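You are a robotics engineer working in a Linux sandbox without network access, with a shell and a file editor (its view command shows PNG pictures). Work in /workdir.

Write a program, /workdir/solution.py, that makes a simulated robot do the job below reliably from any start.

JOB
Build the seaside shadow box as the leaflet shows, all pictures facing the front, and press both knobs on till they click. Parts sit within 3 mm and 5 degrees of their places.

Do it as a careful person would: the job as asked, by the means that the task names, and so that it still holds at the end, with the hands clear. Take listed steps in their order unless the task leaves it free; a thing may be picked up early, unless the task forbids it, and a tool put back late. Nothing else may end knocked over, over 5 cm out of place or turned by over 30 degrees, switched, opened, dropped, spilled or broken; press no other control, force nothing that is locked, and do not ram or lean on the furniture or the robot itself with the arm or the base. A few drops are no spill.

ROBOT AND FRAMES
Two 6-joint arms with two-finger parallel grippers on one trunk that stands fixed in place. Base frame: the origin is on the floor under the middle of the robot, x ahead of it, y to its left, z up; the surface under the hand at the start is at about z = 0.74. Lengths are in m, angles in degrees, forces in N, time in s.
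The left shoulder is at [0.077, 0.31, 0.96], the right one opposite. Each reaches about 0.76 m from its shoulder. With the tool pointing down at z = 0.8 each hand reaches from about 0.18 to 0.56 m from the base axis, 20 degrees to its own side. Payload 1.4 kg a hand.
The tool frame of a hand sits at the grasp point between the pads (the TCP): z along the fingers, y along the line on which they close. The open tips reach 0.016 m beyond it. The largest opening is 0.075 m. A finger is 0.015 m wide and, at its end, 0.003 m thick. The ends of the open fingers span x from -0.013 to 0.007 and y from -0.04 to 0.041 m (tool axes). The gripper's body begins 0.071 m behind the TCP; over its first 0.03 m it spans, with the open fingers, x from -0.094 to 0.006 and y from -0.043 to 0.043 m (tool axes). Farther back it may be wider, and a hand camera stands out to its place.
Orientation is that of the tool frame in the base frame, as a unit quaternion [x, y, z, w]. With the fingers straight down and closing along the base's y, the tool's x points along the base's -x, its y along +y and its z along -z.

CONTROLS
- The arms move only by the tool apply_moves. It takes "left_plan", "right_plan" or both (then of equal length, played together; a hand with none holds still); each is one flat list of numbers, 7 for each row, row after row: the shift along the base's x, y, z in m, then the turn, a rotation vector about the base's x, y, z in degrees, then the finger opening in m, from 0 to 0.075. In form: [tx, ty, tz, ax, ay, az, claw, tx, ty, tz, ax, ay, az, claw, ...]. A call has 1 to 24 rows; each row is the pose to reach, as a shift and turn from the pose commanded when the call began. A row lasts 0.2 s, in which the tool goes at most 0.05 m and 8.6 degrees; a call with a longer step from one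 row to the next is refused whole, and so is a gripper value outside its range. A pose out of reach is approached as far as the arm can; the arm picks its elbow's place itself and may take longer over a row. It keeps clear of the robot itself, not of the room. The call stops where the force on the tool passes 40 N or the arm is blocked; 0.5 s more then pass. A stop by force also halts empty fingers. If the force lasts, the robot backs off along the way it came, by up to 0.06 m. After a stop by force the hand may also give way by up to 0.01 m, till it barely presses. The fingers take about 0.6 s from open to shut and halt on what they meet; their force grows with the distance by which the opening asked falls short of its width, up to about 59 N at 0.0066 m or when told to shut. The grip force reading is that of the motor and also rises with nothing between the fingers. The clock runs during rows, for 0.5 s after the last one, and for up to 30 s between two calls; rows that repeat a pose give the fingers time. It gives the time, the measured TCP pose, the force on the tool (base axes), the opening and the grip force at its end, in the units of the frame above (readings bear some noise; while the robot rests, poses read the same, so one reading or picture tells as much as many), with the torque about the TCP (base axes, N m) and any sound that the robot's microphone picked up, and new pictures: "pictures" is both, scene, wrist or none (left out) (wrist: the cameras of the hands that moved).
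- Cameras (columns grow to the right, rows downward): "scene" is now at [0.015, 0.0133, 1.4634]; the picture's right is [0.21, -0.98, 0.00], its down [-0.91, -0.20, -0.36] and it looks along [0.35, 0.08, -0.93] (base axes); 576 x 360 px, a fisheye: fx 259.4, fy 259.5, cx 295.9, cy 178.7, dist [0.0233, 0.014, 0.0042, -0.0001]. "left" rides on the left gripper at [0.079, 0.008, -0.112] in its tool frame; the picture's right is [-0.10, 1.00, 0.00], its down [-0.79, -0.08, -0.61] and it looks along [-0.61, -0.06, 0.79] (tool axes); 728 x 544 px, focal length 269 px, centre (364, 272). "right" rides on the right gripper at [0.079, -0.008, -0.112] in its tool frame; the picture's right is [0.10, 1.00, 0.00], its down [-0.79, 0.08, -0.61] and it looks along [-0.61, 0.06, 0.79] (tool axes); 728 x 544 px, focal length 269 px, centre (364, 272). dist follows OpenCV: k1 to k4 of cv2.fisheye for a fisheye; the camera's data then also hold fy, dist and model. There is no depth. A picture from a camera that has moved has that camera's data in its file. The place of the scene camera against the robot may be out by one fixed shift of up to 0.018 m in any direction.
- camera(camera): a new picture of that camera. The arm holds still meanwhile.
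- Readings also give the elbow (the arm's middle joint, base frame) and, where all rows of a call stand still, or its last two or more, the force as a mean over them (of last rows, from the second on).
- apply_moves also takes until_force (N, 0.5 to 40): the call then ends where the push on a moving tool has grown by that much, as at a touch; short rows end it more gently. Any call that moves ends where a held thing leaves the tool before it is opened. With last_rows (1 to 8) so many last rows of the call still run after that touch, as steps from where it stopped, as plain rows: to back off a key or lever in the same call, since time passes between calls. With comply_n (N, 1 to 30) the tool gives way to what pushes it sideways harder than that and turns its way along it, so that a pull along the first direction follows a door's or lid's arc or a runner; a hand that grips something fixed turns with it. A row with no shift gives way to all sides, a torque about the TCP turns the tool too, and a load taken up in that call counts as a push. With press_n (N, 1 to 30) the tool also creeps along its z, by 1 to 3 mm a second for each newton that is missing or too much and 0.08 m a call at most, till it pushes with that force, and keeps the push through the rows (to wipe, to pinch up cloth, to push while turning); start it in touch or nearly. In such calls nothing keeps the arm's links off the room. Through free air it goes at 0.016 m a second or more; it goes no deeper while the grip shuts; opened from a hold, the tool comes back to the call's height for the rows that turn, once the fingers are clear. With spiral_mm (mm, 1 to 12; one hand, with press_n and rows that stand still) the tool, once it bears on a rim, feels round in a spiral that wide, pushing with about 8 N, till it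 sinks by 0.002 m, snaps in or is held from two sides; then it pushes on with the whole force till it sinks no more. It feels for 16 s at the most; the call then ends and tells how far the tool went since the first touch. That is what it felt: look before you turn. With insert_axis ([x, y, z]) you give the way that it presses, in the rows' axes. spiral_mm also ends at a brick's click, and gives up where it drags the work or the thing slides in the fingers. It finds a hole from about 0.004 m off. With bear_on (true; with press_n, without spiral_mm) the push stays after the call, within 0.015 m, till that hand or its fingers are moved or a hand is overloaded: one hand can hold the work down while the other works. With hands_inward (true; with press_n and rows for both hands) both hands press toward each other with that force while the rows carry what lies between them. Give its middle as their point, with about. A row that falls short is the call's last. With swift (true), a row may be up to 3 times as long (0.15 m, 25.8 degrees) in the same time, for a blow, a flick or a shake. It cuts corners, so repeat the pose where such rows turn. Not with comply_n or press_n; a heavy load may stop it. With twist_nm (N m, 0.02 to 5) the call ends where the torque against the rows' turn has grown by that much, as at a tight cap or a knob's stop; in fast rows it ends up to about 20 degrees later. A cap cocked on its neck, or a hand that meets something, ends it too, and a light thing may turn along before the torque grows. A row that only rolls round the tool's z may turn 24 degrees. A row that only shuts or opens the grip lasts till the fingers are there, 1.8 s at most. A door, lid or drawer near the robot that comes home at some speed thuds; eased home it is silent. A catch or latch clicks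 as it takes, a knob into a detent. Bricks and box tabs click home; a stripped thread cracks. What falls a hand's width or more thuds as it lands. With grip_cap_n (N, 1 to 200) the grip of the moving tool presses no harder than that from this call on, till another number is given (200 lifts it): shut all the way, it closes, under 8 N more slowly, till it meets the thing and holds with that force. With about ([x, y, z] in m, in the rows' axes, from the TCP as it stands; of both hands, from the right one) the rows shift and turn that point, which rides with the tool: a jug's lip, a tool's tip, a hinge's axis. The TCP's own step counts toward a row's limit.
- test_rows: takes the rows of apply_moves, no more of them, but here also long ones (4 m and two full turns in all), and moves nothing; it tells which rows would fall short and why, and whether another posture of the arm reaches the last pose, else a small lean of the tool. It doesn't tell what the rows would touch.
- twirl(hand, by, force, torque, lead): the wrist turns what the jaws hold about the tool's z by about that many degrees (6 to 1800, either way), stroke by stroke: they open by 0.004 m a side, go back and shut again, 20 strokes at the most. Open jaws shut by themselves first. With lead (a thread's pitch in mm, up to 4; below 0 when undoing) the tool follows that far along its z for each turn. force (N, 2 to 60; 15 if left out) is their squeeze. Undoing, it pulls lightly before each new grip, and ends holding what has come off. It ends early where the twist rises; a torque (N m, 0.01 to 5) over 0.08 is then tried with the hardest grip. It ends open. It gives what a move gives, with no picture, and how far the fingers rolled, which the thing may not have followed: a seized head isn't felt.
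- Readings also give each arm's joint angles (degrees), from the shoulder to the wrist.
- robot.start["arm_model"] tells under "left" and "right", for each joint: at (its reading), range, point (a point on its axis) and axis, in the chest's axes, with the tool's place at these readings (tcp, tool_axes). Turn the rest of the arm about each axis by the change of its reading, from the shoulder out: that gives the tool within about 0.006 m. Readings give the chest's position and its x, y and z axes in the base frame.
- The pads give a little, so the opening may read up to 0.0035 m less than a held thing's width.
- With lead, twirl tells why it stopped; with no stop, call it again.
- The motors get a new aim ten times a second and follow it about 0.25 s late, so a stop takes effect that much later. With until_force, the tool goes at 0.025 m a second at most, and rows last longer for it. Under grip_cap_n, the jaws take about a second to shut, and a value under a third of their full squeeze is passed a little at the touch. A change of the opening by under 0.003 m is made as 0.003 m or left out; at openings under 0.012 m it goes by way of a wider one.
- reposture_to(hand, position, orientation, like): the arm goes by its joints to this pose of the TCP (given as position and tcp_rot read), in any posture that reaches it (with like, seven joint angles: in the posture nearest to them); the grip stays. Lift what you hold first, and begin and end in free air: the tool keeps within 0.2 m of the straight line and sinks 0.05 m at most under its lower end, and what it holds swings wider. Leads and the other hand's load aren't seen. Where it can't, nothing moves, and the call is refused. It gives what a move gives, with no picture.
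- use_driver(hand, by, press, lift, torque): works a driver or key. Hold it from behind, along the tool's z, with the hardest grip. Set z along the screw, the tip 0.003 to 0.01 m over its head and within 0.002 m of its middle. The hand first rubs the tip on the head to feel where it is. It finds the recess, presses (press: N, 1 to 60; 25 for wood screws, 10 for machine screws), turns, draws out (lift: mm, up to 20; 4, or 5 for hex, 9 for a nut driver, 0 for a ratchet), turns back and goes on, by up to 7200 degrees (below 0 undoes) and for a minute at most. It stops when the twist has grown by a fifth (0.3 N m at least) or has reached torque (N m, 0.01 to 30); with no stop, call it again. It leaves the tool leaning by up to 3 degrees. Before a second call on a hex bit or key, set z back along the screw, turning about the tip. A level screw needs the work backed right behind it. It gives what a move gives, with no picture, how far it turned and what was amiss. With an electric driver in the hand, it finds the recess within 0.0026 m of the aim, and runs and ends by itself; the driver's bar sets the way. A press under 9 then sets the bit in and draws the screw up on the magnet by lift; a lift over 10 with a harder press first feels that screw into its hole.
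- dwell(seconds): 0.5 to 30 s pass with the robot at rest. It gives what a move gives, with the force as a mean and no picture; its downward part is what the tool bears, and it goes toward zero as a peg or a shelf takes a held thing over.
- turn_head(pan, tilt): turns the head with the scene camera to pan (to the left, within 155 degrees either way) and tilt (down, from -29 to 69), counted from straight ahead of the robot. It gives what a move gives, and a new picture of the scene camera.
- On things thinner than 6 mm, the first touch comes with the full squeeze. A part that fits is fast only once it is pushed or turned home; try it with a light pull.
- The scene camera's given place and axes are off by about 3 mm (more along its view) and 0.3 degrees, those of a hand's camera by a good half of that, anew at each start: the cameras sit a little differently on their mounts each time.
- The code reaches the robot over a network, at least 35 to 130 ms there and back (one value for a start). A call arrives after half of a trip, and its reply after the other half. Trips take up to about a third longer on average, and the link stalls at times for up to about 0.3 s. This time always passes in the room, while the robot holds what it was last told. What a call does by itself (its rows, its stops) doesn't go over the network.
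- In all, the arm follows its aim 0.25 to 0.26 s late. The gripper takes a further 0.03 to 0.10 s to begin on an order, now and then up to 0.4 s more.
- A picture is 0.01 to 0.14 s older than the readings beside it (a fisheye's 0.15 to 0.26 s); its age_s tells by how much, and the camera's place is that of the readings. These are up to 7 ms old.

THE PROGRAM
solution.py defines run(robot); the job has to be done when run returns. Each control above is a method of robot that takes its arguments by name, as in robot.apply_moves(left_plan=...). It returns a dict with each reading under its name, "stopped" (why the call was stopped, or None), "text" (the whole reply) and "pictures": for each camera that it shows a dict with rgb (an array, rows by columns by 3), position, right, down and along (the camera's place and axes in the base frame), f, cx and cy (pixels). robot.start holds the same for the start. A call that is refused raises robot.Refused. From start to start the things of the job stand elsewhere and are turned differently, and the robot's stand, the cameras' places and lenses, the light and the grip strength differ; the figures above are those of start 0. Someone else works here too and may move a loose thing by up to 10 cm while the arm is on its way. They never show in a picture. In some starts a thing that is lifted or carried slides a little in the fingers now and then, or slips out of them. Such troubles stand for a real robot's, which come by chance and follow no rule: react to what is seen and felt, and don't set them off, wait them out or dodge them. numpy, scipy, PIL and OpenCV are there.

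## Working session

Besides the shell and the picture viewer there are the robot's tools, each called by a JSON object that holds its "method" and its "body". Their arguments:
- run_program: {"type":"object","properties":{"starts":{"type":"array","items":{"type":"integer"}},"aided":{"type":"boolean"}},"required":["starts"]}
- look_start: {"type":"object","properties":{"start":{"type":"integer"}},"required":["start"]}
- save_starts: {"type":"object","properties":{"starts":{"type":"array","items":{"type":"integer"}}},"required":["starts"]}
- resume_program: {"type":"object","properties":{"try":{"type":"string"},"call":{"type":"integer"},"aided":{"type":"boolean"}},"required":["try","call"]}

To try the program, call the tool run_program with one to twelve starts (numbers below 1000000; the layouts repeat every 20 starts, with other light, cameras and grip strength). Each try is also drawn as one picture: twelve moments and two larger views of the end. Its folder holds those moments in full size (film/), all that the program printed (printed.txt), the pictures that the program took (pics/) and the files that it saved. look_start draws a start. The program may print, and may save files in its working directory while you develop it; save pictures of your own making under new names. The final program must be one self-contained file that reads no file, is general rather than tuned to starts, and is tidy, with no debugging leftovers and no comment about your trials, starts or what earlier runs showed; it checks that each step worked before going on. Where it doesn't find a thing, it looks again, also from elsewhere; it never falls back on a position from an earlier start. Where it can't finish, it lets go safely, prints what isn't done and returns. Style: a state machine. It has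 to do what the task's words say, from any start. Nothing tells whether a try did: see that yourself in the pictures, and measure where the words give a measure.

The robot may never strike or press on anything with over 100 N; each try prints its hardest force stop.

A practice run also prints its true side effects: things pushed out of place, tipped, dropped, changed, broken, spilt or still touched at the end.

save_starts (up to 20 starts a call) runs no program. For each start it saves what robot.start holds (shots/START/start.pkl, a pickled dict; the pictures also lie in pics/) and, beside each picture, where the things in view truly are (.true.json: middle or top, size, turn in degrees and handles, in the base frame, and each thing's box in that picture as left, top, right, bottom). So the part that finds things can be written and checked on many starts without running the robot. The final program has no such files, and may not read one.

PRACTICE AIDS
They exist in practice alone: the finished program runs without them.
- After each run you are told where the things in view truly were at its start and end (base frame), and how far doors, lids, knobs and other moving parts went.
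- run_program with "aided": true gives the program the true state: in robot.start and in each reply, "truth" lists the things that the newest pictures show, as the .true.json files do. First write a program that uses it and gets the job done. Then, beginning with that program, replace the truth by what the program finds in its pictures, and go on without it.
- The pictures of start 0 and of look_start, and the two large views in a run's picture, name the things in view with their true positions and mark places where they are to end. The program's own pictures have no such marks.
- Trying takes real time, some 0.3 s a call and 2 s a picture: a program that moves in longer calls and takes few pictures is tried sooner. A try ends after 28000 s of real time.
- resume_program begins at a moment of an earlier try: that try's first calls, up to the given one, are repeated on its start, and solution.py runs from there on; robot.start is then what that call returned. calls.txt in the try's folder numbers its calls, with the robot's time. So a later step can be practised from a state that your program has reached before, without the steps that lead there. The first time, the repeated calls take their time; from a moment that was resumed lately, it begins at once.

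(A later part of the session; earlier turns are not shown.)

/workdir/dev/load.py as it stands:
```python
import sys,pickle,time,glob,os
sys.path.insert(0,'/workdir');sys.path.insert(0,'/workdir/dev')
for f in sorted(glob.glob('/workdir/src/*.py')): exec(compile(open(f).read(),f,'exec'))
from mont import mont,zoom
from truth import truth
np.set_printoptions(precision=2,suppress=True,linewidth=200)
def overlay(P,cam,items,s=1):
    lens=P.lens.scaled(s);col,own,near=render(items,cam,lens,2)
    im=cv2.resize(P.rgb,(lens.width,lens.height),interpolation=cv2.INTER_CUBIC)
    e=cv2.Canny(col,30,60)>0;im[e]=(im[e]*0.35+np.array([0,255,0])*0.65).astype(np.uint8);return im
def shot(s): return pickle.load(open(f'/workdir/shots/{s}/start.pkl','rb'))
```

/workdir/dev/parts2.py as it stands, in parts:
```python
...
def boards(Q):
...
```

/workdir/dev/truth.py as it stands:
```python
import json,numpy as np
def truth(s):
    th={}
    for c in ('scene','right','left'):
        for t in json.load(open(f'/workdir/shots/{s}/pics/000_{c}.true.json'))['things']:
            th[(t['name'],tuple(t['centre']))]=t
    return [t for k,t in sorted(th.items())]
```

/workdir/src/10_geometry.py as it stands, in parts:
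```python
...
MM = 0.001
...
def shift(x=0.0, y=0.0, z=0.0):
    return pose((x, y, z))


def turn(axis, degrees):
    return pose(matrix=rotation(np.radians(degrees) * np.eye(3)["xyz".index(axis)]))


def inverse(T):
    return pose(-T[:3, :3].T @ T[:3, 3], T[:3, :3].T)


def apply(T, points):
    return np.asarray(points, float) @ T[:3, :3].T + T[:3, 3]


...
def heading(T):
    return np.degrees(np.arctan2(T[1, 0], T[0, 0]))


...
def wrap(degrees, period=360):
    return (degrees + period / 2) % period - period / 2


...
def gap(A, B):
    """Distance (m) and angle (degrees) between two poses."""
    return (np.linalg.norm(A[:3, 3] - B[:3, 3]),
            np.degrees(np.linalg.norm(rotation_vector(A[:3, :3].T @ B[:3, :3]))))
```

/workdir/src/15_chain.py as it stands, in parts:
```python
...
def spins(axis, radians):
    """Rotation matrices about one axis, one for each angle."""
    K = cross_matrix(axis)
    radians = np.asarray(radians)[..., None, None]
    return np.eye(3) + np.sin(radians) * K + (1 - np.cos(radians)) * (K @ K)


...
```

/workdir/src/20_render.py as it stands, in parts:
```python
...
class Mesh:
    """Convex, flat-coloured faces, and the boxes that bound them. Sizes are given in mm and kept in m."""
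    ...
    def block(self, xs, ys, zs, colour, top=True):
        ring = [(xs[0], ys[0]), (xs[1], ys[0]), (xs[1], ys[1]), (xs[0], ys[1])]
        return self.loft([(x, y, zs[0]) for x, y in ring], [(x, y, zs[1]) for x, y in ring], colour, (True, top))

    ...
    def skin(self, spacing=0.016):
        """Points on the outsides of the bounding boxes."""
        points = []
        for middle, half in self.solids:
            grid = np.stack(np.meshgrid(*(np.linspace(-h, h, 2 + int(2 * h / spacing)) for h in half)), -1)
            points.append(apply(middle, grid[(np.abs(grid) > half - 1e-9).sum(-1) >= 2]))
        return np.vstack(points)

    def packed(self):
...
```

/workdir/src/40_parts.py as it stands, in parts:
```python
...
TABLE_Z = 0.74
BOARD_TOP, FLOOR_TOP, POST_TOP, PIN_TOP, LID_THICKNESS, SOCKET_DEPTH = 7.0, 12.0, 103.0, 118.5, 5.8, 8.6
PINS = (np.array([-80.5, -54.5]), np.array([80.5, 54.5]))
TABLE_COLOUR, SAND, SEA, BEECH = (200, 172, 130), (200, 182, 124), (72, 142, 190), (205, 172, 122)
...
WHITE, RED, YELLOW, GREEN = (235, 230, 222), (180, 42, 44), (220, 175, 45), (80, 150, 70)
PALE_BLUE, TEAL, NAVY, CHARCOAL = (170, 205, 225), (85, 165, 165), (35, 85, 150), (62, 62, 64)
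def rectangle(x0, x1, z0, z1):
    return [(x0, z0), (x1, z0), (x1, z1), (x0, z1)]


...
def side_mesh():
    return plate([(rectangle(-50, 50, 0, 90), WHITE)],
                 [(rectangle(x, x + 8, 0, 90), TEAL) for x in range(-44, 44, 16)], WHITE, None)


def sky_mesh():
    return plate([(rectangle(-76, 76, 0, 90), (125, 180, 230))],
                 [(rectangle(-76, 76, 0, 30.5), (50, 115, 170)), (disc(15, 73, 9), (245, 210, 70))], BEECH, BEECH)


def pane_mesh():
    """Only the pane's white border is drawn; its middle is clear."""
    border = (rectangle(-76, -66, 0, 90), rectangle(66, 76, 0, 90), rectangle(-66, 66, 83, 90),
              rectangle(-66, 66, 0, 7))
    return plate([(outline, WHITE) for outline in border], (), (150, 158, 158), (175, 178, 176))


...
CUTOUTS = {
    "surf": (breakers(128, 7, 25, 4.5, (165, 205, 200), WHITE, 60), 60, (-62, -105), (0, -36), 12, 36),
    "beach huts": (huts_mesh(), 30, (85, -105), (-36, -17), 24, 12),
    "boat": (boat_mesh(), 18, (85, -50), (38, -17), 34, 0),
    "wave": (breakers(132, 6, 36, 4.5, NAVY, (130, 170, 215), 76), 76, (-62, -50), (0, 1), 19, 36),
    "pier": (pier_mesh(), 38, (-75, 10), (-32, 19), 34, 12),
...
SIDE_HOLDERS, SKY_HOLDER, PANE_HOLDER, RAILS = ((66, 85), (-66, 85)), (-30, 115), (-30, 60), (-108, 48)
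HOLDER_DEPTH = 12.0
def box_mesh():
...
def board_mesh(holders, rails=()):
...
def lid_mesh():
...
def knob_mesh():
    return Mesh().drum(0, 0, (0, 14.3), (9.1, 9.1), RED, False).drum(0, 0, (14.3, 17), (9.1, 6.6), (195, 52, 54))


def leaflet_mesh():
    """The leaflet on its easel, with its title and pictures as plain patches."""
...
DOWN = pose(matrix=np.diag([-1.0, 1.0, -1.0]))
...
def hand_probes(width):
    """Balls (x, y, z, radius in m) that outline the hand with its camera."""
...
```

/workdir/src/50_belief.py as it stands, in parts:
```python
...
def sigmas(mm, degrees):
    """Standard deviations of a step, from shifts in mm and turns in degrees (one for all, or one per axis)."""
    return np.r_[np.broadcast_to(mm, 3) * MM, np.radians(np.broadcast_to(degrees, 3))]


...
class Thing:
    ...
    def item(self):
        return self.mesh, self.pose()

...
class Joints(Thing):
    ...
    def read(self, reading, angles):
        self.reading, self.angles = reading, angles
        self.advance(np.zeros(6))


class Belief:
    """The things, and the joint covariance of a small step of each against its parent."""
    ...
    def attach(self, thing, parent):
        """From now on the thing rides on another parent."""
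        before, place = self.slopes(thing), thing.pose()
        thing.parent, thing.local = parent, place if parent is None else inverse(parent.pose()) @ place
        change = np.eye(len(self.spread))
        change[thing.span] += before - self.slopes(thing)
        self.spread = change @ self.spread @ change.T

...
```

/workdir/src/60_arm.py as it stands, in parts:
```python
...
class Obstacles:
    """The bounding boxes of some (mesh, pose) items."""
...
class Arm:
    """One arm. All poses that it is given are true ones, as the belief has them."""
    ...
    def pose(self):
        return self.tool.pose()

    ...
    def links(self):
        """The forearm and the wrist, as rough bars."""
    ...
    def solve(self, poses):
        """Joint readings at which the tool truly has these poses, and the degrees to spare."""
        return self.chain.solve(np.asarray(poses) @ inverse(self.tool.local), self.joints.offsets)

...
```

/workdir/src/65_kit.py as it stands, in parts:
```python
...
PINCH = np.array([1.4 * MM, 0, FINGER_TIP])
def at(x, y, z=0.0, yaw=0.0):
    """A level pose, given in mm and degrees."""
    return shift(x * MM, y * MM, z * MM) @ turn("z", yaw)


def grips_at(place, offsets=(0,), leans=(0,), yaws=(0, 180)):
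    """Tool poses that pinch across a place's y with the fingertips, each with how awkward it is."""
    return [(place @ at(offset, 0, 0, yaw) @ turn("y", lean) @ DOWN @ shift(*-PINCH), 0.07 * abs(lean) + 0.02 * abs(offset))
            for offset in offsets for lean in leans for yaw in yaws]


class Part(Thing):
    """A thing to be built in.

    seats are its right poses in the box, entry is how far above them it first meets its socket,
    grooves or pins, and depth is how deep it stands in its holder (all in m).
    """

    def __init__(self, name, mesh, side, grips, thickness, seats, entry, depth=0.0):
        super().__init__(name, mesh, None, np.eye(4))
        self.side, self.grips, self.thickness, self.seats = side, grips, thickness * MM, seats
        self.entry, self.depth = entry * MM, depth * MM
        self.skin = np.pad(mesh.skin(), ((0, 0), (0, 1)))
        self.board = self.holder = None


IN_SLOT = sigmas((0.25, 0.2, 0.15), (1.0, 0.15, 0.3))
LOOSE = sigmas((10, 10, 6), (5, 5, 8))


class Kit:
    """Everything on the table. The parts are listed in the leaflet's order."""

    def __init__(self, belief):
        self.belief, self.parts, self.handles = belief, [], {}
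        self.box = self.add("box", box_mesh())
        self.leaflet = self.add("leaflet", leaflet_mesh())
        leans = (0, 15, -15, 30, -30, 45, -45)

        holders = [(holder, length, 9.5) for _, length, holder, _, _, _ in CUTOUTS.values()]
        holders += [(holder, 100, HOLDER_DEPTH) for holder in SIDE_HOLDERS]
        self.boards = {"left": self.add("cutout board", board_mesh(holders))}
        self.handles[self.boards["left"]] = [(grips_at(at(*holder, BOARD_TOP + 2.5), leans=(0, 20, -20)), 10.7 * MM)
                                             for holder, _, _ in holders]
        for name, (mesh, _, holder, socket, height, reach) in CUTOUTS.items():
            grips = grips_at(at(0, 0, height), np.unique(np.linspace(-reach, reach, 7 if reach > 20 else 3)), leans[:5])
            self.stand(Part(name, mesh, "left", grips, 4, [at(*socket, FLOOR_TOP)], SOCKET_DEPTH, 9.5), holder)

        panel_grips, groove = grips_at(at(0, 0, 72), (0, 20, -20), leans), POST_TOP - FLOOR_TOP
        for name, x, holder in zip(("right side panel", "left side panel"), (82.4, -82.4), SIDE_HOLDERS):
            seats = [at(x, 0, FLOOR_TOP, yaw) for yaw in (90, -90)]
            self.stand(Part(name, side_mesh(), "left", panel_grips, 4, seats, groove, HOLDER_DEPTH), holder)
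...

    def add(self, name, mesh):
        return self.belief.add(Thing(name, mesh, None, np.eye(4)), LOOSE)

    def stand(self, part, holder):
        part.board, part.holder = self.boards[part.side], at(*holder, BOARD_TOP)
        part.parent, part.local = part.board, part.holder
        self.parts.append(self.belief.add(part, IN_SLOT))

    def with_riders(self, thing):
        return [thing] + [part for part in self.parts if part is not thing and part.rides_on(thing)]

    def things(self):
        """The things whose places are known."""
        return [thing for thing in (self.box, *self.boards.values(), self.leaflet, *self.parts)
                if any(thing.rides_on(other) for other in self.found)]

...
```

View /workdir/v/a.png

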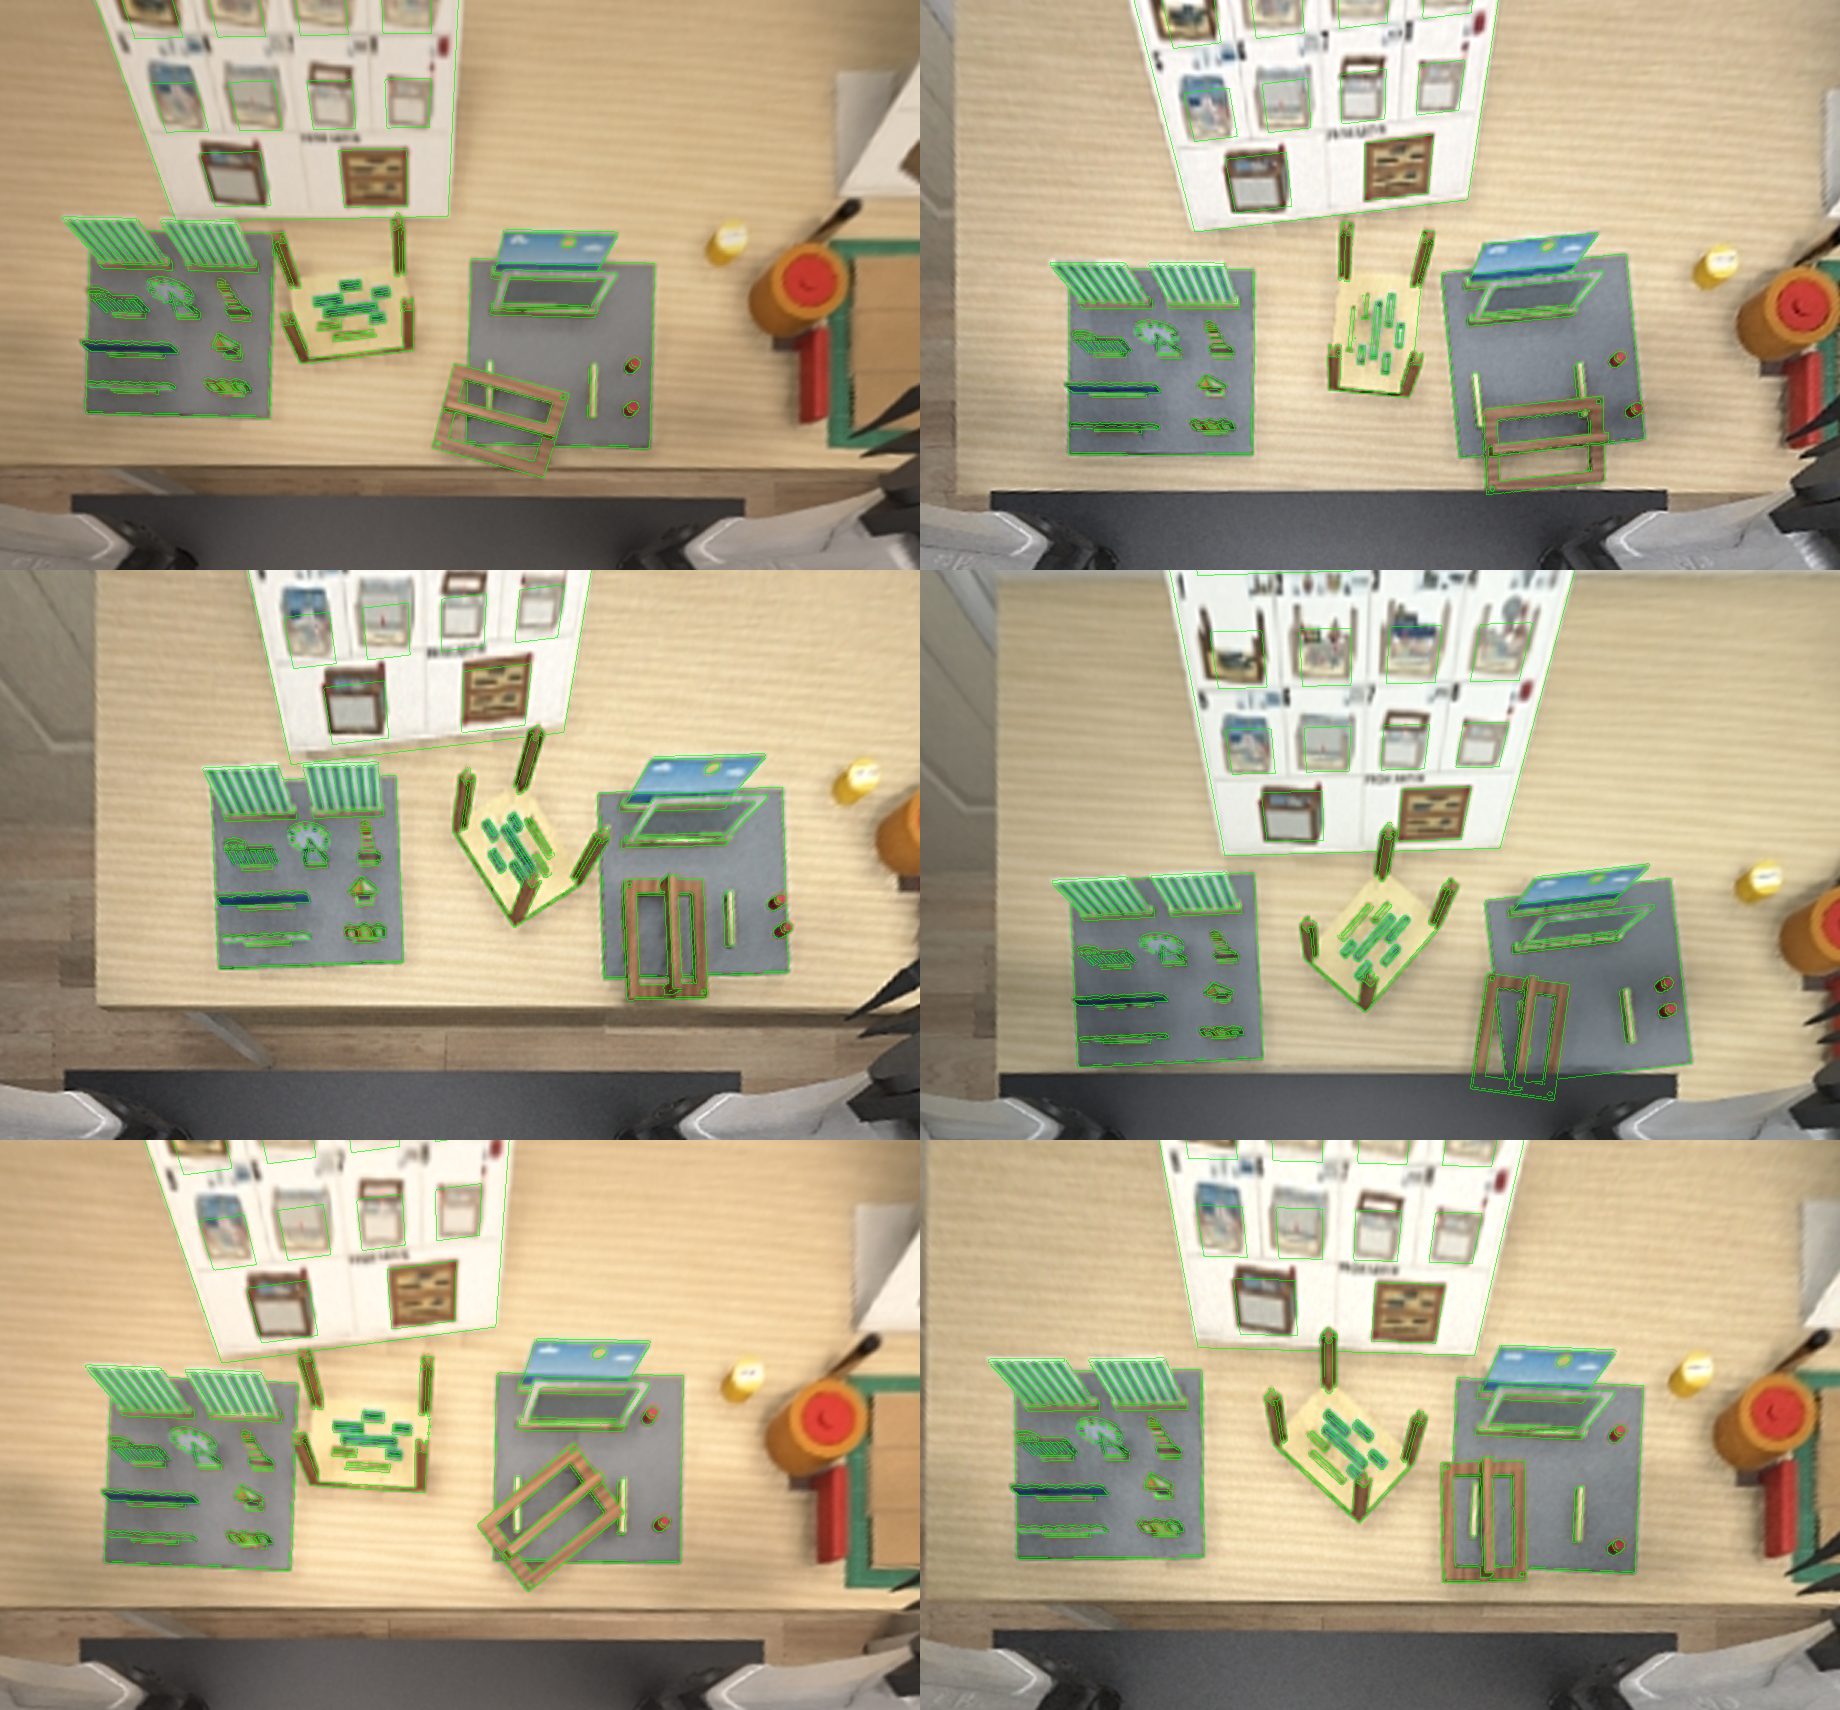

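```bash
cd /workdir; df -h . | tail -1; python3 - <<'E'
s=open('src/65_kit.py').read()
a=s.index("class Part(Thing)");b=s.index("    def add(self, name, mesh)")
s=s[:a]+'''class Part(Thing):
    """A thing to be built in.

    seat is its pose in the box, and turns are the yaws under which it looks the same. entry is how far
    above the seat it meets its socket, grooves or pins, and depth how deep it stands in its holder.
    """

    def __init__(self, name, mesh, side, grips, thickness, seat, entry, depth=0.0, turns=(0,)):
        super().__init__(name, mesh, None, np.eye(4))
        self.side, self.seat, self.turns = side, seat, [turn("z", yaw) for yaw in turns]
        self.thickness, self.entry, self.depth = thickness * MM, entry * MM, depth * MM
        self.height = mesh.packed().corners[:, 2].max()
        self.skin = np.pad(mesh.skin(), ((0, 0), (0, 1)))
        body, own = hand_probes(0), Obstacles([(mesh, np.eye(4))])
        self.grips = [(grip, cost) for grip, cost in grips if own.clearance(grip, body[body[:, 3] > 0]) > 0.012]
        self.board = self.holder = None


IN_SLOT = sigmas((0.25, 0.2, 0.15), (1.0, 0.15, 0.3))
LOOSE = sigmas((10, 10, 6), (5, 5, 8))


class Kit:
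    """Everything on the table. The parts are listed in the leaflet's order."""

    def __init__(self, belief):
        self.belief, self.parts, self.found = belief, [], []
        self.box, self.leaflet = self.add("box", box_mesh()), self.add("leaflet", leaflet_mesh())
        leans = (0, 15, -15, 30, -30, 45, -45)
        slots = [(holder, length, 9.5) for _, length, holder, _, _, _ in CUTOUTS.values()]
        slots += [(holder, 100, HOLDER_DEPTH) for holder in SIDE_HOLDERS]
        long_slots = [(holder, 152, HOLDER_DEPTH) for holder in (SKY_HOLDER, PANE_HOLDER)]
        self.boards = {"left": self.add("cutout board", board_mesh(slots)),
                       "right": self.add("panel board", board_mesh(long_slots, RAILS))}

        for name, (mesh, _, holder, socket, height, reach) in CUTOUTS.items():
            grips = grips_at(at(0, 0, height), np.unique(np.linspace(-reach, reach, 7 if reach > 20 else 3)), leans[:5])
            self.stand(Part(name, mesh, "left", grips, 4, at(*socket, FLOOR_TOP), SOCKET_DEPTH, 9.5), holder)
        grooves, grips = POST_TOP - FLOOR_TOP, grips_at(at(0, 0, 72), (0, 20, -20), leans, (0,))
        for name, x, holder in zip(("left side panel", "right side panel"), (-82.4, 82.4), SIDE_HOLDERS):
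            seat = at(x, 0, FLOOR_TOP, 90)
            self.stand(Part(name, side_mesh(), "left", grips, 4, seat, grooves, HOLDER_DEPTH, (0, 180)), holder)
        grips = grips_at(at(0, 0, 72), (0, 25, -25), leans)
        for name, mesh, y, holder in (("sky", sky_mesh(), 56.4, SKY_HOLDER), ("pane", pane_mesh(), -56.4, PANE_HOLDER)):
            self.stand(Part(name, mesh, "right", grips, 4, at(0, y, FLOOR_TOP), grooves, HOLDER_DEPTH), holder)
        self.lid = Part("top frame", lid_mesh(), "right", grips_at(at(0, 0, 17), (0, 12, -12), leans[:5], (0,)), 14,
                        at(0, 0, POST_TOP), PIN_TOP - POST_TOP, turns=(0, 180))
        lid_top = POST_TOP + LID_THICKNESS
        self.knobs = [Part(name, knob_mesh(), "right", grips_at(at(0, 0, 5), (0,), leans[:3], (0,)), 18,
                           at(*pin, lid_top), PIN_TOP - lid_top, turns=range(0, 360, 30))
                      for name, pin in zip(("front knob", "back knob"), PINS)]
        self.parts += [belief.add(part, LOOSE) for part in (self.lid, *self.knobs)]

        posts = [at(80 * x, 54 * y, POST_TOP - 16, yaw) for x, y in rectangle(-1, 1, -1, 1) for yaw in (0, 90)]
        self.handles = {self.box: [(post, 16 * MM) for post in posts],
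                        self.boards["left"]: [(at(*holder, BOARD_TOP + 3), 10.7 * MM) for holder, _, _ in slots],
                        self.boards["right"]: [(at(x, y, BOARD_TOP + 3, 90), 8 * MM) for x in RAILS for y in (-35, -85)]}

'''+s[b:]
open('src/65_kit.py','w').write(s)
E
cat > src/70_plan.py <<'E'
# ---------------------------------------------------------------------------
# Planning: grips, where the box should stand, and how to drag it there
# ---------------------------------------------------------------------------
ROBOT_AND_TABLE = (Mesh().block((100, 1200), (-900, 900), (640, TABLE_Z / MM), TABLE_COLOUR)
                   .block((-100, 155), (-490, 490), (700, 865), CHARCOAL).block((-60, 50), (-50, 50), (860, 1500), CHARCOAL)
                   .block((0, 120), (240, 360), (860, 1020), CHARCOAL).block((0, 120), (-360, -240), (860, 1020), CHARCOAL))
NEIGHBOURS = Mesh().block((190, 500), (-140, 200), (0, 110), WHITE)
PICK_GAP, RELEASE_GAP = 18 * MM, 8.5 * MM


def strain(clearance, spare, least=2.0):
    """The cost of a pose with so much clearance and so many degrees to spare; infinite if they are too few."""
    feasible = (np.asarray(clearance) > 1.5 * MM) & (spare > least)
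    return np.where(feasible, 0.012 / np.maximum(clearance, MM) + 20 / np.maximum(spare, 1), np.inf)


def level_poses(x, y, yaw):
    """Poses on the table for arrays of places and headings."""
    x, y, yaw = np.broadcast_arrays(x, y, yaw)
    poses = np.zeros(x.shape + (4, 4))
    poses[..., :3, :3] = spins(np.array([0, 0, 1.0]), np.radians(yaw))
    poses[..., 3] = np.stack([x, y, np.full(x.shape, TABLE_Z), np.ones(x.shape)], -1)
    return poses


def levelled(T):
    return level_poses(T[0, 3], T[1, 3], heading(T))


def with_load(part, held):
    """Probes of the hand and of a part that it holds at a pose."""
    return np.vstack([hand_probes(part.thickness), np.c_[apply(held, part.skin[:, :3]), part.skin[:, 3]]])


def way_in(part, tool, obstacles, held):
    """The clearance on the way down to a tool pose that seats a part, and the height at which that way starts."""
    probes, hand = with_load(part, held), hand_probes(part.thickness + RELEASE_GAP)
    height = part.entry + 0.014
    while height < 0.14 and obstacles.clearance(shift(z=height) @ tool, probes) < 0.011:
        height += 0.007
    return min(obstacles.clearance(shift(z=z) @ tool, hand) for z in np.arange(0, height, 0.02)), height


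class Floor:
    """How far each place on the table is from the things that stand on it."""
    CELL, CORNER = 0.004, np.array([0.0, -0.9])

    def __init__(self, items, front):
        free = np.ones((450, 250), np.uint8)
        for mesh, T in items:
            corners = (apply(T, mesh.packed().corners)[:, :2] - self.CORNER) / self.CELL
            cv2.fillConvexPoly(free, cv2.convexHull(np.rint(corners).astype(np.int32)), 0)
        free[:, :int(front / self.CELL)] = 0
        inside = cv2.distanceTransform(1 - free, cv2.DIST_L2, 5)
        self.field = (cv2.distanceTransform(free, cv2.DIST_L2, 5) - inside) * self.CELL

    def clearance(self, thing, poses):
        """The gap round the thing's footprint at each pose."""
        low, high = thing.mesh.packed().corners.min(0), thing.mesh.corners.max(0)
        ring = np.array(rectangle(low[0], high[0], low[1], high[1]))
        outline = np.vstack([np.linspace(a, b, 10, endpoint=False) for a, b in zip(ring, np.roll(ring, 1, 0))])
        points = outline @ np.swapaxes(poses[..., :2, :2], -1, -2) + poses[..., None, :2, 3]
        cells = np.clip(np.rint((points - self.CORNER) / self.CELL).astype(int), 0, (249, 449))
        return self.field[cells[..., 1], cells[..., 0]].min(-1)


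class Planner:
    """Chooses poses that are within reach and clear of the room."""

    def __init__(self, kit, arms):
        self.kit, self.arms, self.seatings, self.homes = kit, arms, {}, {}

    def obstacles(self, arm=None, without=()):
        """What a hand has to keep clear of; with an arm given, the other arm too."""
        items = [thing.item() for thing in self.kit.things() if thing not in without] + [(ROBOT_AND_TABLE, np.eye(4))]
        if self.homes:
            items.append((NEIGHBOURS, self.homes[self.kit.boards["right"]]))
        for other in self.arms.values():
            if arm is not None and other is not arm:
                items += other.items() + other.links()
        return Obstacles(items)

    def floor(self, mover):
        riders = self.kit.with_riders(mover)
        front = np.mean([apply(home, (0, -0.14, 0))[0] for home in self.homes.values()]) - 0.02
        return Floor([thing.item() for thing in self.kit.things() if thing not in riders], front * (mover is self.kit.box))

    def pick_options(self, part, move=np.eye(4), least=2.0):
        """For each grip, the cost of taking the part (moved, if a move is given), the grip to use, and the lift."""
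        arm, obstacles, options = self.arms[part.side], self.obstacles(without=[part]), []
        hand = hand_probes(part.thickness + PICK_GAP)
        for grip, awkward in part.grips:
            lift = max(part.height - apply(grip, PINCH)[2], part.depth) + 0.016
            best = np.inf, grip, lift
            for turned in part.turns:
                tools = [shift(z=z) @ part.pose() @ turned @ grip for z in (0, lift / 2, lift)]
                spare = arm.solve(move @ tools)[1].min()
                if spare > least:
                    cost = awkward + strain(min(obstacles.clearance(tool, hand) for tool in tools), spare)
                    best = min(best, (cost, turned @ grip, lift), key=lambda option: option[0])
            options.append(best)
        return options

    def seating(self, part):
        """For each grip and turn of the part: its number, the tool's poses in the box (down and up), and the clearance."""
        if part not in self.seatings:
            earlier = self.kit.parts[:self.kit.parts.index(part)]
            obstacles = Obstacles([(self.kit.box.mesh, np.eye(4))] + [(other.mesh, other.seat) for other in earlier])
            self.seatings[part] = []
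            for (number, (grip, _)), turned in itertools.product(enumerate(part.grips), part.turns):
                tool = part.seat @ turned @ grip
                clearance, height = way_in(part, tool, obstacles, inverse(grip))
                if clearance > 1.5 * MM:
                    self.seatings[part].append((number, np.array([tool, shift(z=height) @ tool]), clearance))
        return self.seatings[part]

    def build_costs(self, part, picks, boxes, least):
        """The cost of building the part in, for each grip (rows) and each pose of the box (columns)."""
        costs = np.full((len(picks), len(boxes)), np.inf)
        options = sorted(self.seating(part), key=lambda option: picks[option[0]] + 0.012 / option[2])
        for number, tools, clearance in options[:24]:
            if np.isfinite(picks[number]):
                spare = self.arms[part.side].solve(boxes[:, None] @ tools)[1].min(1)
                costs[number] = np.minimum(costs[number], picks[number] + strain(clearance, spare, least))
        return costs

    def seat_option(self, part, held):
        """The cost, the seat in the box and the height to start from, for a part held at a pose in the hand."""
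        arm, obstacles, best = self.arms[part.side], self.obstacles(without=[part]), (np.inf, part.seat, 0)
        for turned in part.turns:
            tool = self.kit.box.pose() @ part.seat @ turned @ inverse(held)
            if arm.solve(tool)[1] > 1:
                clearance, height = way_in(part, tool, obstacles, held)
                cost = strain(clearance + MM, arm.solve([tool, shift(z=height) @ tool])[1].min(), 1)
                best = min(best, (cost, part.seat @ turned, height), key=lambda option: option[0])
        return best

    def grip_for(self, part, options):
        """The best (grip, lift) with which the part can be both taken and built in as things stand, or None."""
        costs = self.build_costs(part, [option[0] for option in options], self.kit.box.pose()[None], 3)[:, 0]
        for number in np.argsort(costs)[:6]:
            _, grip, lift = options[number]
            if np.isfinite(costs[number]) and np.isfinite(self.seat_option(part, inverse(grip))[0]):
                return grip, lift
        return None

    def box_goal(self, parts, first_picks):
        """A pose of the box at which as many as can be of the next parts go in with ease, or None."""
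        box, here = self.kit.box, self.kit.box.pose()
        grid = np.meshgrid(np.arange(0.24, 0.58, 0.02), np.arange(-0.3, 0.31, 0.02), np.arange(-180, 180, 15))
        boxes = level_poses(*(values.ravel() for values in grid))
        room = self.floor(box).clearance(box, boxes)
        behind = Floor([self.kit.leaflet.item()], 0).clearance(box, boxes)
        yaws = np.abs(wrap(grid[2].ravel() - heading(here)))
        total = 0.06 / np.clip(room, MM, 0.05) + yaws / 60 + 8 * np.linalg.norm(boxes[:, :3, 3] - here[:3, 3], axis=1)
        alive, served = np.flatnonzero((room > 0.016) & (behind > 0.035)), 0
        for part in parts:
            picks = first_picks if not served else [option[0] for option in self.pick_options(part)]
            if np.isinf(min(picks)):
                picks = [3 * awkward for _, awkward in part.grips]
            for least in (6,) if served else (6, 4.5, 3.5):
                costs = self.build_costs(part, picks, boxes[alive], least).min(0)
                if np.isfinite(costs).any():
                    break
            else:
                break
            total[alive] += 0.4 * costs
            alive, served = alive[np.isfinite(costs)], served + 1
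        return boxes[alive[total[alive].argmin()]] if served else None

    def board_goal(self, board, parts):
        """The pose, nearest to the present one, at which the parts on a board are in easy reach."""
        for pull in np.arange(0.02, 0.101, 0.01):
            goal = board.pose() @ shift(y=-pull)
            move = goal @ inverse(board.pose())
            if all(np.isfinite(min(option[0] for option in self.pick_options(part, move, 7))) for part in parts):
                break
        return goal

    def track(self, thing, goal):
        """Level poses along which the thing slides to a goal with room around it."""
        start, floor = thing.pose(), self.floor(thing)
        a, b, arc = start[:2, 3], goal[:2, 3], wrap(heading(goal) - heading(start))
        offsets = np.stack(np.meshgrid(*[np.arange(-0.12, 0.121, 0.02)] * 2), -1).reshape(-1, 2)
        vias, shares, best = (a + b) / 2 + offsets, np.linspace(0, 3, 37), (np.inf, None)
        ends = floor.clearance(thing, np.array([start, goal]))
        needed = np.minimum(0.025, np.minimum(ends[0] + 0.015 * shares, ends[1] + 0.015 * shares[::-1]) - 0.004)
        pull = np.interp(shares, range(4), (0, 1, 1, 0))[:, None]
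        places = np.where(shares[:, None] < 1.5, a, b) * (1 - pull) + vias[:, None] * pull
        for first, second in ((0.5, 0.5), (0.25, 0.75), (0, 1), (0, 0.5), (0.5, 1), (0, 0), (1, 1)):
            yaws = heading(start) + arc * np.interp(shares, range(4), (0, first, second, 1))
            poses = level_poses(places[..., 0], places[..., 1], yaws)
            costs = (np.linalg.norm(vias - a, axis=1) + np.linalg.norm(vias - b, axis=1) + 0.1 * np.hypot(*offsets.T)
                     + 20 * np.maximum(needed - floor.clearance(thing, poses), 0).max(1))
            best = min(best, (costs.min(), poses[costs.argmin()]), key=lambda option: option[0])
        return best[1]

    def haul(self, thing, track):
        """How to drag a thing along as much of a track as can be: arm, grip, thickness, and number of poses."""
        riders = self.kit.with_riders(thing)
        holds = [(place, thickness, None, 0) for place, thickness in self.kit.handles[thing]]
        holds += [(part.local @ at(x, 0, 70), part.thickness, part, 4) for part in riders[1:]
                  if part.depth == HOLDER_DEPTH * MM for x in (0, 22, -22)]
        if self.kit.lid in riders and thing is self.kit.box:
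            holds.append((self.kit.lid.local @ at(0, 0, 17), self.kit.lid.thickness, self.kit.lid, 8))
        room, best = self.obstacles(without=riders), (np.inf, None)
        for place, thickness, rider, extra in holds:
            own, hand = Obstacles([other.item() for other in riders if other is not rider]), hand_probes(thickness + PICK_GAP)
            for (grip, awkward), arm in itertools.product(grips_at(place, leans=(0, 20, -20)), self.arms.values()):
                angles, spare = arm.solve(track @ grip)
                spare = np.minimum.accumulate(np.minimum(spare, arm.solve(shift(z=0.035) @ track @ grip)[1]))
                smooth = np.cumprod(np.abs(np.diff(angles, axis=0, prepend=angles[:1])).max(1) < 60) > 0
                count = int(((spare > 3) & smooth).sum())
                if count > 3 and 2 * (len(track) - count) < best[0]:
                    clearance = min([own.clearance(shift(z=z) @ thing.pose() @ grip, hand) for z in (0, 0.02)]
                                    + [room.clearance(T @ grip, hand) - 0.004 for T in track[:count:4]])
                    cost = 2 * (len(track) - count) + extra + awkward + strain(clearance, spare[count - 1])
                    best = min(best, (cost, (arm, grip, thickness, count)), key=lambda option: option[0])
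        return best[1]

    def viewpoints(self, arm, point, distance, elevation, azimuths=None):
        """Tool poses from which the hand's camera sees a point beyond the fingertips, the best first."""
        if azimuths is None:
            azimuths = [np.degrees(np.arctan2(*(arm.chain.points[0] - point)[1::-1]))]
        obstacles, hand, found = self.obstacles(arm), hand_probes(arm.opening), []
        for azimuth, aside, higher, farther, roll in itertools.product(
                azimuths, (0, 20, -20, 40, -40), (0, 12, -12), (0, 0.05, 0.1), (0, 35, -35)):
            camera = (shift(*point) @ turn("z", azimuth + aside) @ turn("y", -elevation - higher) @ shift(x=distance + farther)
                      @ pose(matrix=np.array([[0, 0, -1], [-1, 0, 0], [0, 1, 0.0]])) @ turn("z", roll) @ turn("x", -19))
            found.append((abs(aside) / 20 + abs(higher) / 15 + farther / 0.04 + abs(roll) / 60, camera @ inverse(arm.camera.local)))
        spare = arm.solve([tool for _, tool in found])[1]
        for (_, tool), enough in sorted(zip(found, spare > 5), key=lambda pair: pair[0][0]):
            if enough and obstacles.clearance(tool, hand) > 0.035:
                yield tool


E
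cat > dev/pl.py <<'E'
exec(open('/workdir/dev/load.py').read())
class R: pass
def setup(s):
    rb=R();rb.start=shot(s);belief=Belief();arms={k:Arm(rb,belief,k) for k in('left','right')};kit=Kit(belief)
    T={}
    for t in truth(s):T.setdefault(t['name'],[]).append(t)
    def lp(t,z=0.74): return shift(t['centre'][0],t['centre'][1],z)@turn('z',t['yaw'])
    kit.box.local=lp(T['shadow box frame'][0])
    kit.boards['left'].local=lp(T['big wheel cutout'][0])@at(-15,-10);kit.boards['right'].local=lp(T['sky panel'][0])@at(30,-115)
    kit.lid.local=lp(T['top frame'][0],T['top frame'][0]['centre'][2]-0.014)
    for k,t in zip(kit.knobs,T['corner knob']):k.local=lp(t,0.747)
    b=kit.box.local;mid=(kit.boards['left'].local+kit.boards['right'].local)/2
    kit.leaflet.local=shift(max(mid[0,3]+0.18,b[0,3]+0.11),mid[1,3],0.74)@turn('z',-90)
    kit.found=[kit.box,kit.leaflet,*kit.boards.values(),kit.lid,*kit.knobs]
    pl=Planner(kit,arms);pl.homes={b:b.pose() for b in kit.boards.values()}
    for a,sg in zip(arms.values(),(1,-1)):
        g=shift(0.186,0.48*sg,0.99)@turn('z',55*sg)@DOWN;a.joints.read(g,a.chain.solve(g)[0])
    return kit,arms,pl
def fmt(T): return '(%.2f,%.2f,%.0f)'%(T[0,3],T[1,3],heading(T))
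def drag(pl,thing,goal):
    for k in range(4):
        tr=pl.track(thing,goal);h=pl.haul(thing,tr)
        if not h: print(' NOHAUL',end='');return
        print(' [%s %s t%.0f n%d room%.0f]'%(thing.name[:3],h[0].side[0],h[2]*1000,h[3],pl.floor(thing).clearance(thing,tr).min()*1000),end='')
        thing.local=tr[h[3]-1]
        if h[3]==len(tr):break
    print('->'+fmt(thing.local),end='')
if __name__=='__main__':
  cache=None
  for s in map(int,sys.argv[1].split(',')):
    t0=time.time();kit,arms,pl=setup(s);print('==',s,fmt(kit.box.local),end=' ')
    for i,part in enumerate(kit.parts):
        for it in range(4):
            o=pl.pick_options(part)
            if np.isinf(min(x[0] for x in o)):
                if part.board is None: print(' NOPICK',part.name);break
                g=pl.board_goal(part.board,[p for p in kit.parts[i:] if p.board is part.board]);print(' pull%.0f'%(gap(g,part.board.local)[0]*1000),end='')
                for p in (kit.lid,*kit.knobs):
                    if part.side=='right':kit.belief.attach(p,part.board)
                drag(pl,part.board,g);continue
            g=pl.grip_for(part,o)
            if g:break
            goal=pl.box_goal(kit.parts[i:],[x[0] for x in o])
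            if goal is None: print(' NOGOAL',part.name,end='');break
            drag(pl,kit.box,goal)
        if isinstance(g,tuple):
            G=g[0];c=pl.seat_option(part,inverse(G))
            print(' %s(%.0f,%.0f,h%.0f,c%.0f)'%(part.name[:3],apply(G,PINCH)[0]*1000,np.degrees(np.arcsin(G[2,0])),c[2]*1000,c[0]),end='')
        else: print(' FAIL',part.name,end='')
        part.parent,part.local=kit.box,part.seat
    print(' %.0fs'%(time.time()-t0))
E
python3 dev/pl.py 0,1,6
```

```text
/dev/vda        252G  1.8G   80G   3% /
== 0 (0.36,-0.12,119)  sur(0,-15,h23,c3) [box r t16 n37 room32]->(0.36,-0.06,45) bea(0,0,h23,c2) boa(0,0,h23,c3) wav(0,0,h23,c4) pie(0,0,h23,c2) lig(0,0,h23,c2) big(0,0,h23,c1) lef(0,-30,h119,c1) rig(0,-15,h119,c2) sky(0,-15,h119,c2) pan(0,-15,h119,c1) top(0,0,h30,c2) fro(0,0,h24,c3) bac(0,0,h24,c3) 3s
== 1 (0.53,-0.14,-23)  [box r t16 n37 room28]->(0.44,-0.06,0) sur(-36,-15,h23,c4) bea(0,-15,h23,c2) boa(0,-30,h23,c2) wav(-12,-15,h30,c5) pie(0,-15,h23,c2) lig(0,-30,h23,c1) big(0,-15,h23,c2) pull20 [cut l t11 n37 room28]->(0.47,0.17,-92) lef(-20,-30,h119,c2) [box r t16 n22 room28] [box r t16 n37 room36]->(0.44,-0.12,90) rig(0,-30,h119,c2) sky(0,30,h119,c3) pan(0,15,h119,c2) top(0,0,h30,c2) fro(0,0,h24,c3) bac(0,0,h24,c3) 3s
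== 6 (0.51,-0.17,33)  [box r t16 n37 room24]->(0.42,-0.12,-75) sur(-36,-15,h23,c3) bea(0,-15,h23,c2) boa(0,-30,h23,c2) wav(0,-30,h30,c5) pie(-12,-15,h23,c3) [box r t16 n37 room24]->(0.44,-0.10,0) lig(0,-30,h23,c3) big(0,-30,h23,c1) [box r t16 n37 room36]->(0.46,-0.14,-30) lef(20,30,h119,c4) [box r t16 n37 room28]->(0.42,-0.16,90) rig(0,-45,h119,c1) sky(25,30,h119,c4) pan(0,15,h119,c2) top(0,0,h30,c1) fro(0,0,h24,c3) bac(0,0,h24,c3) 3s
```

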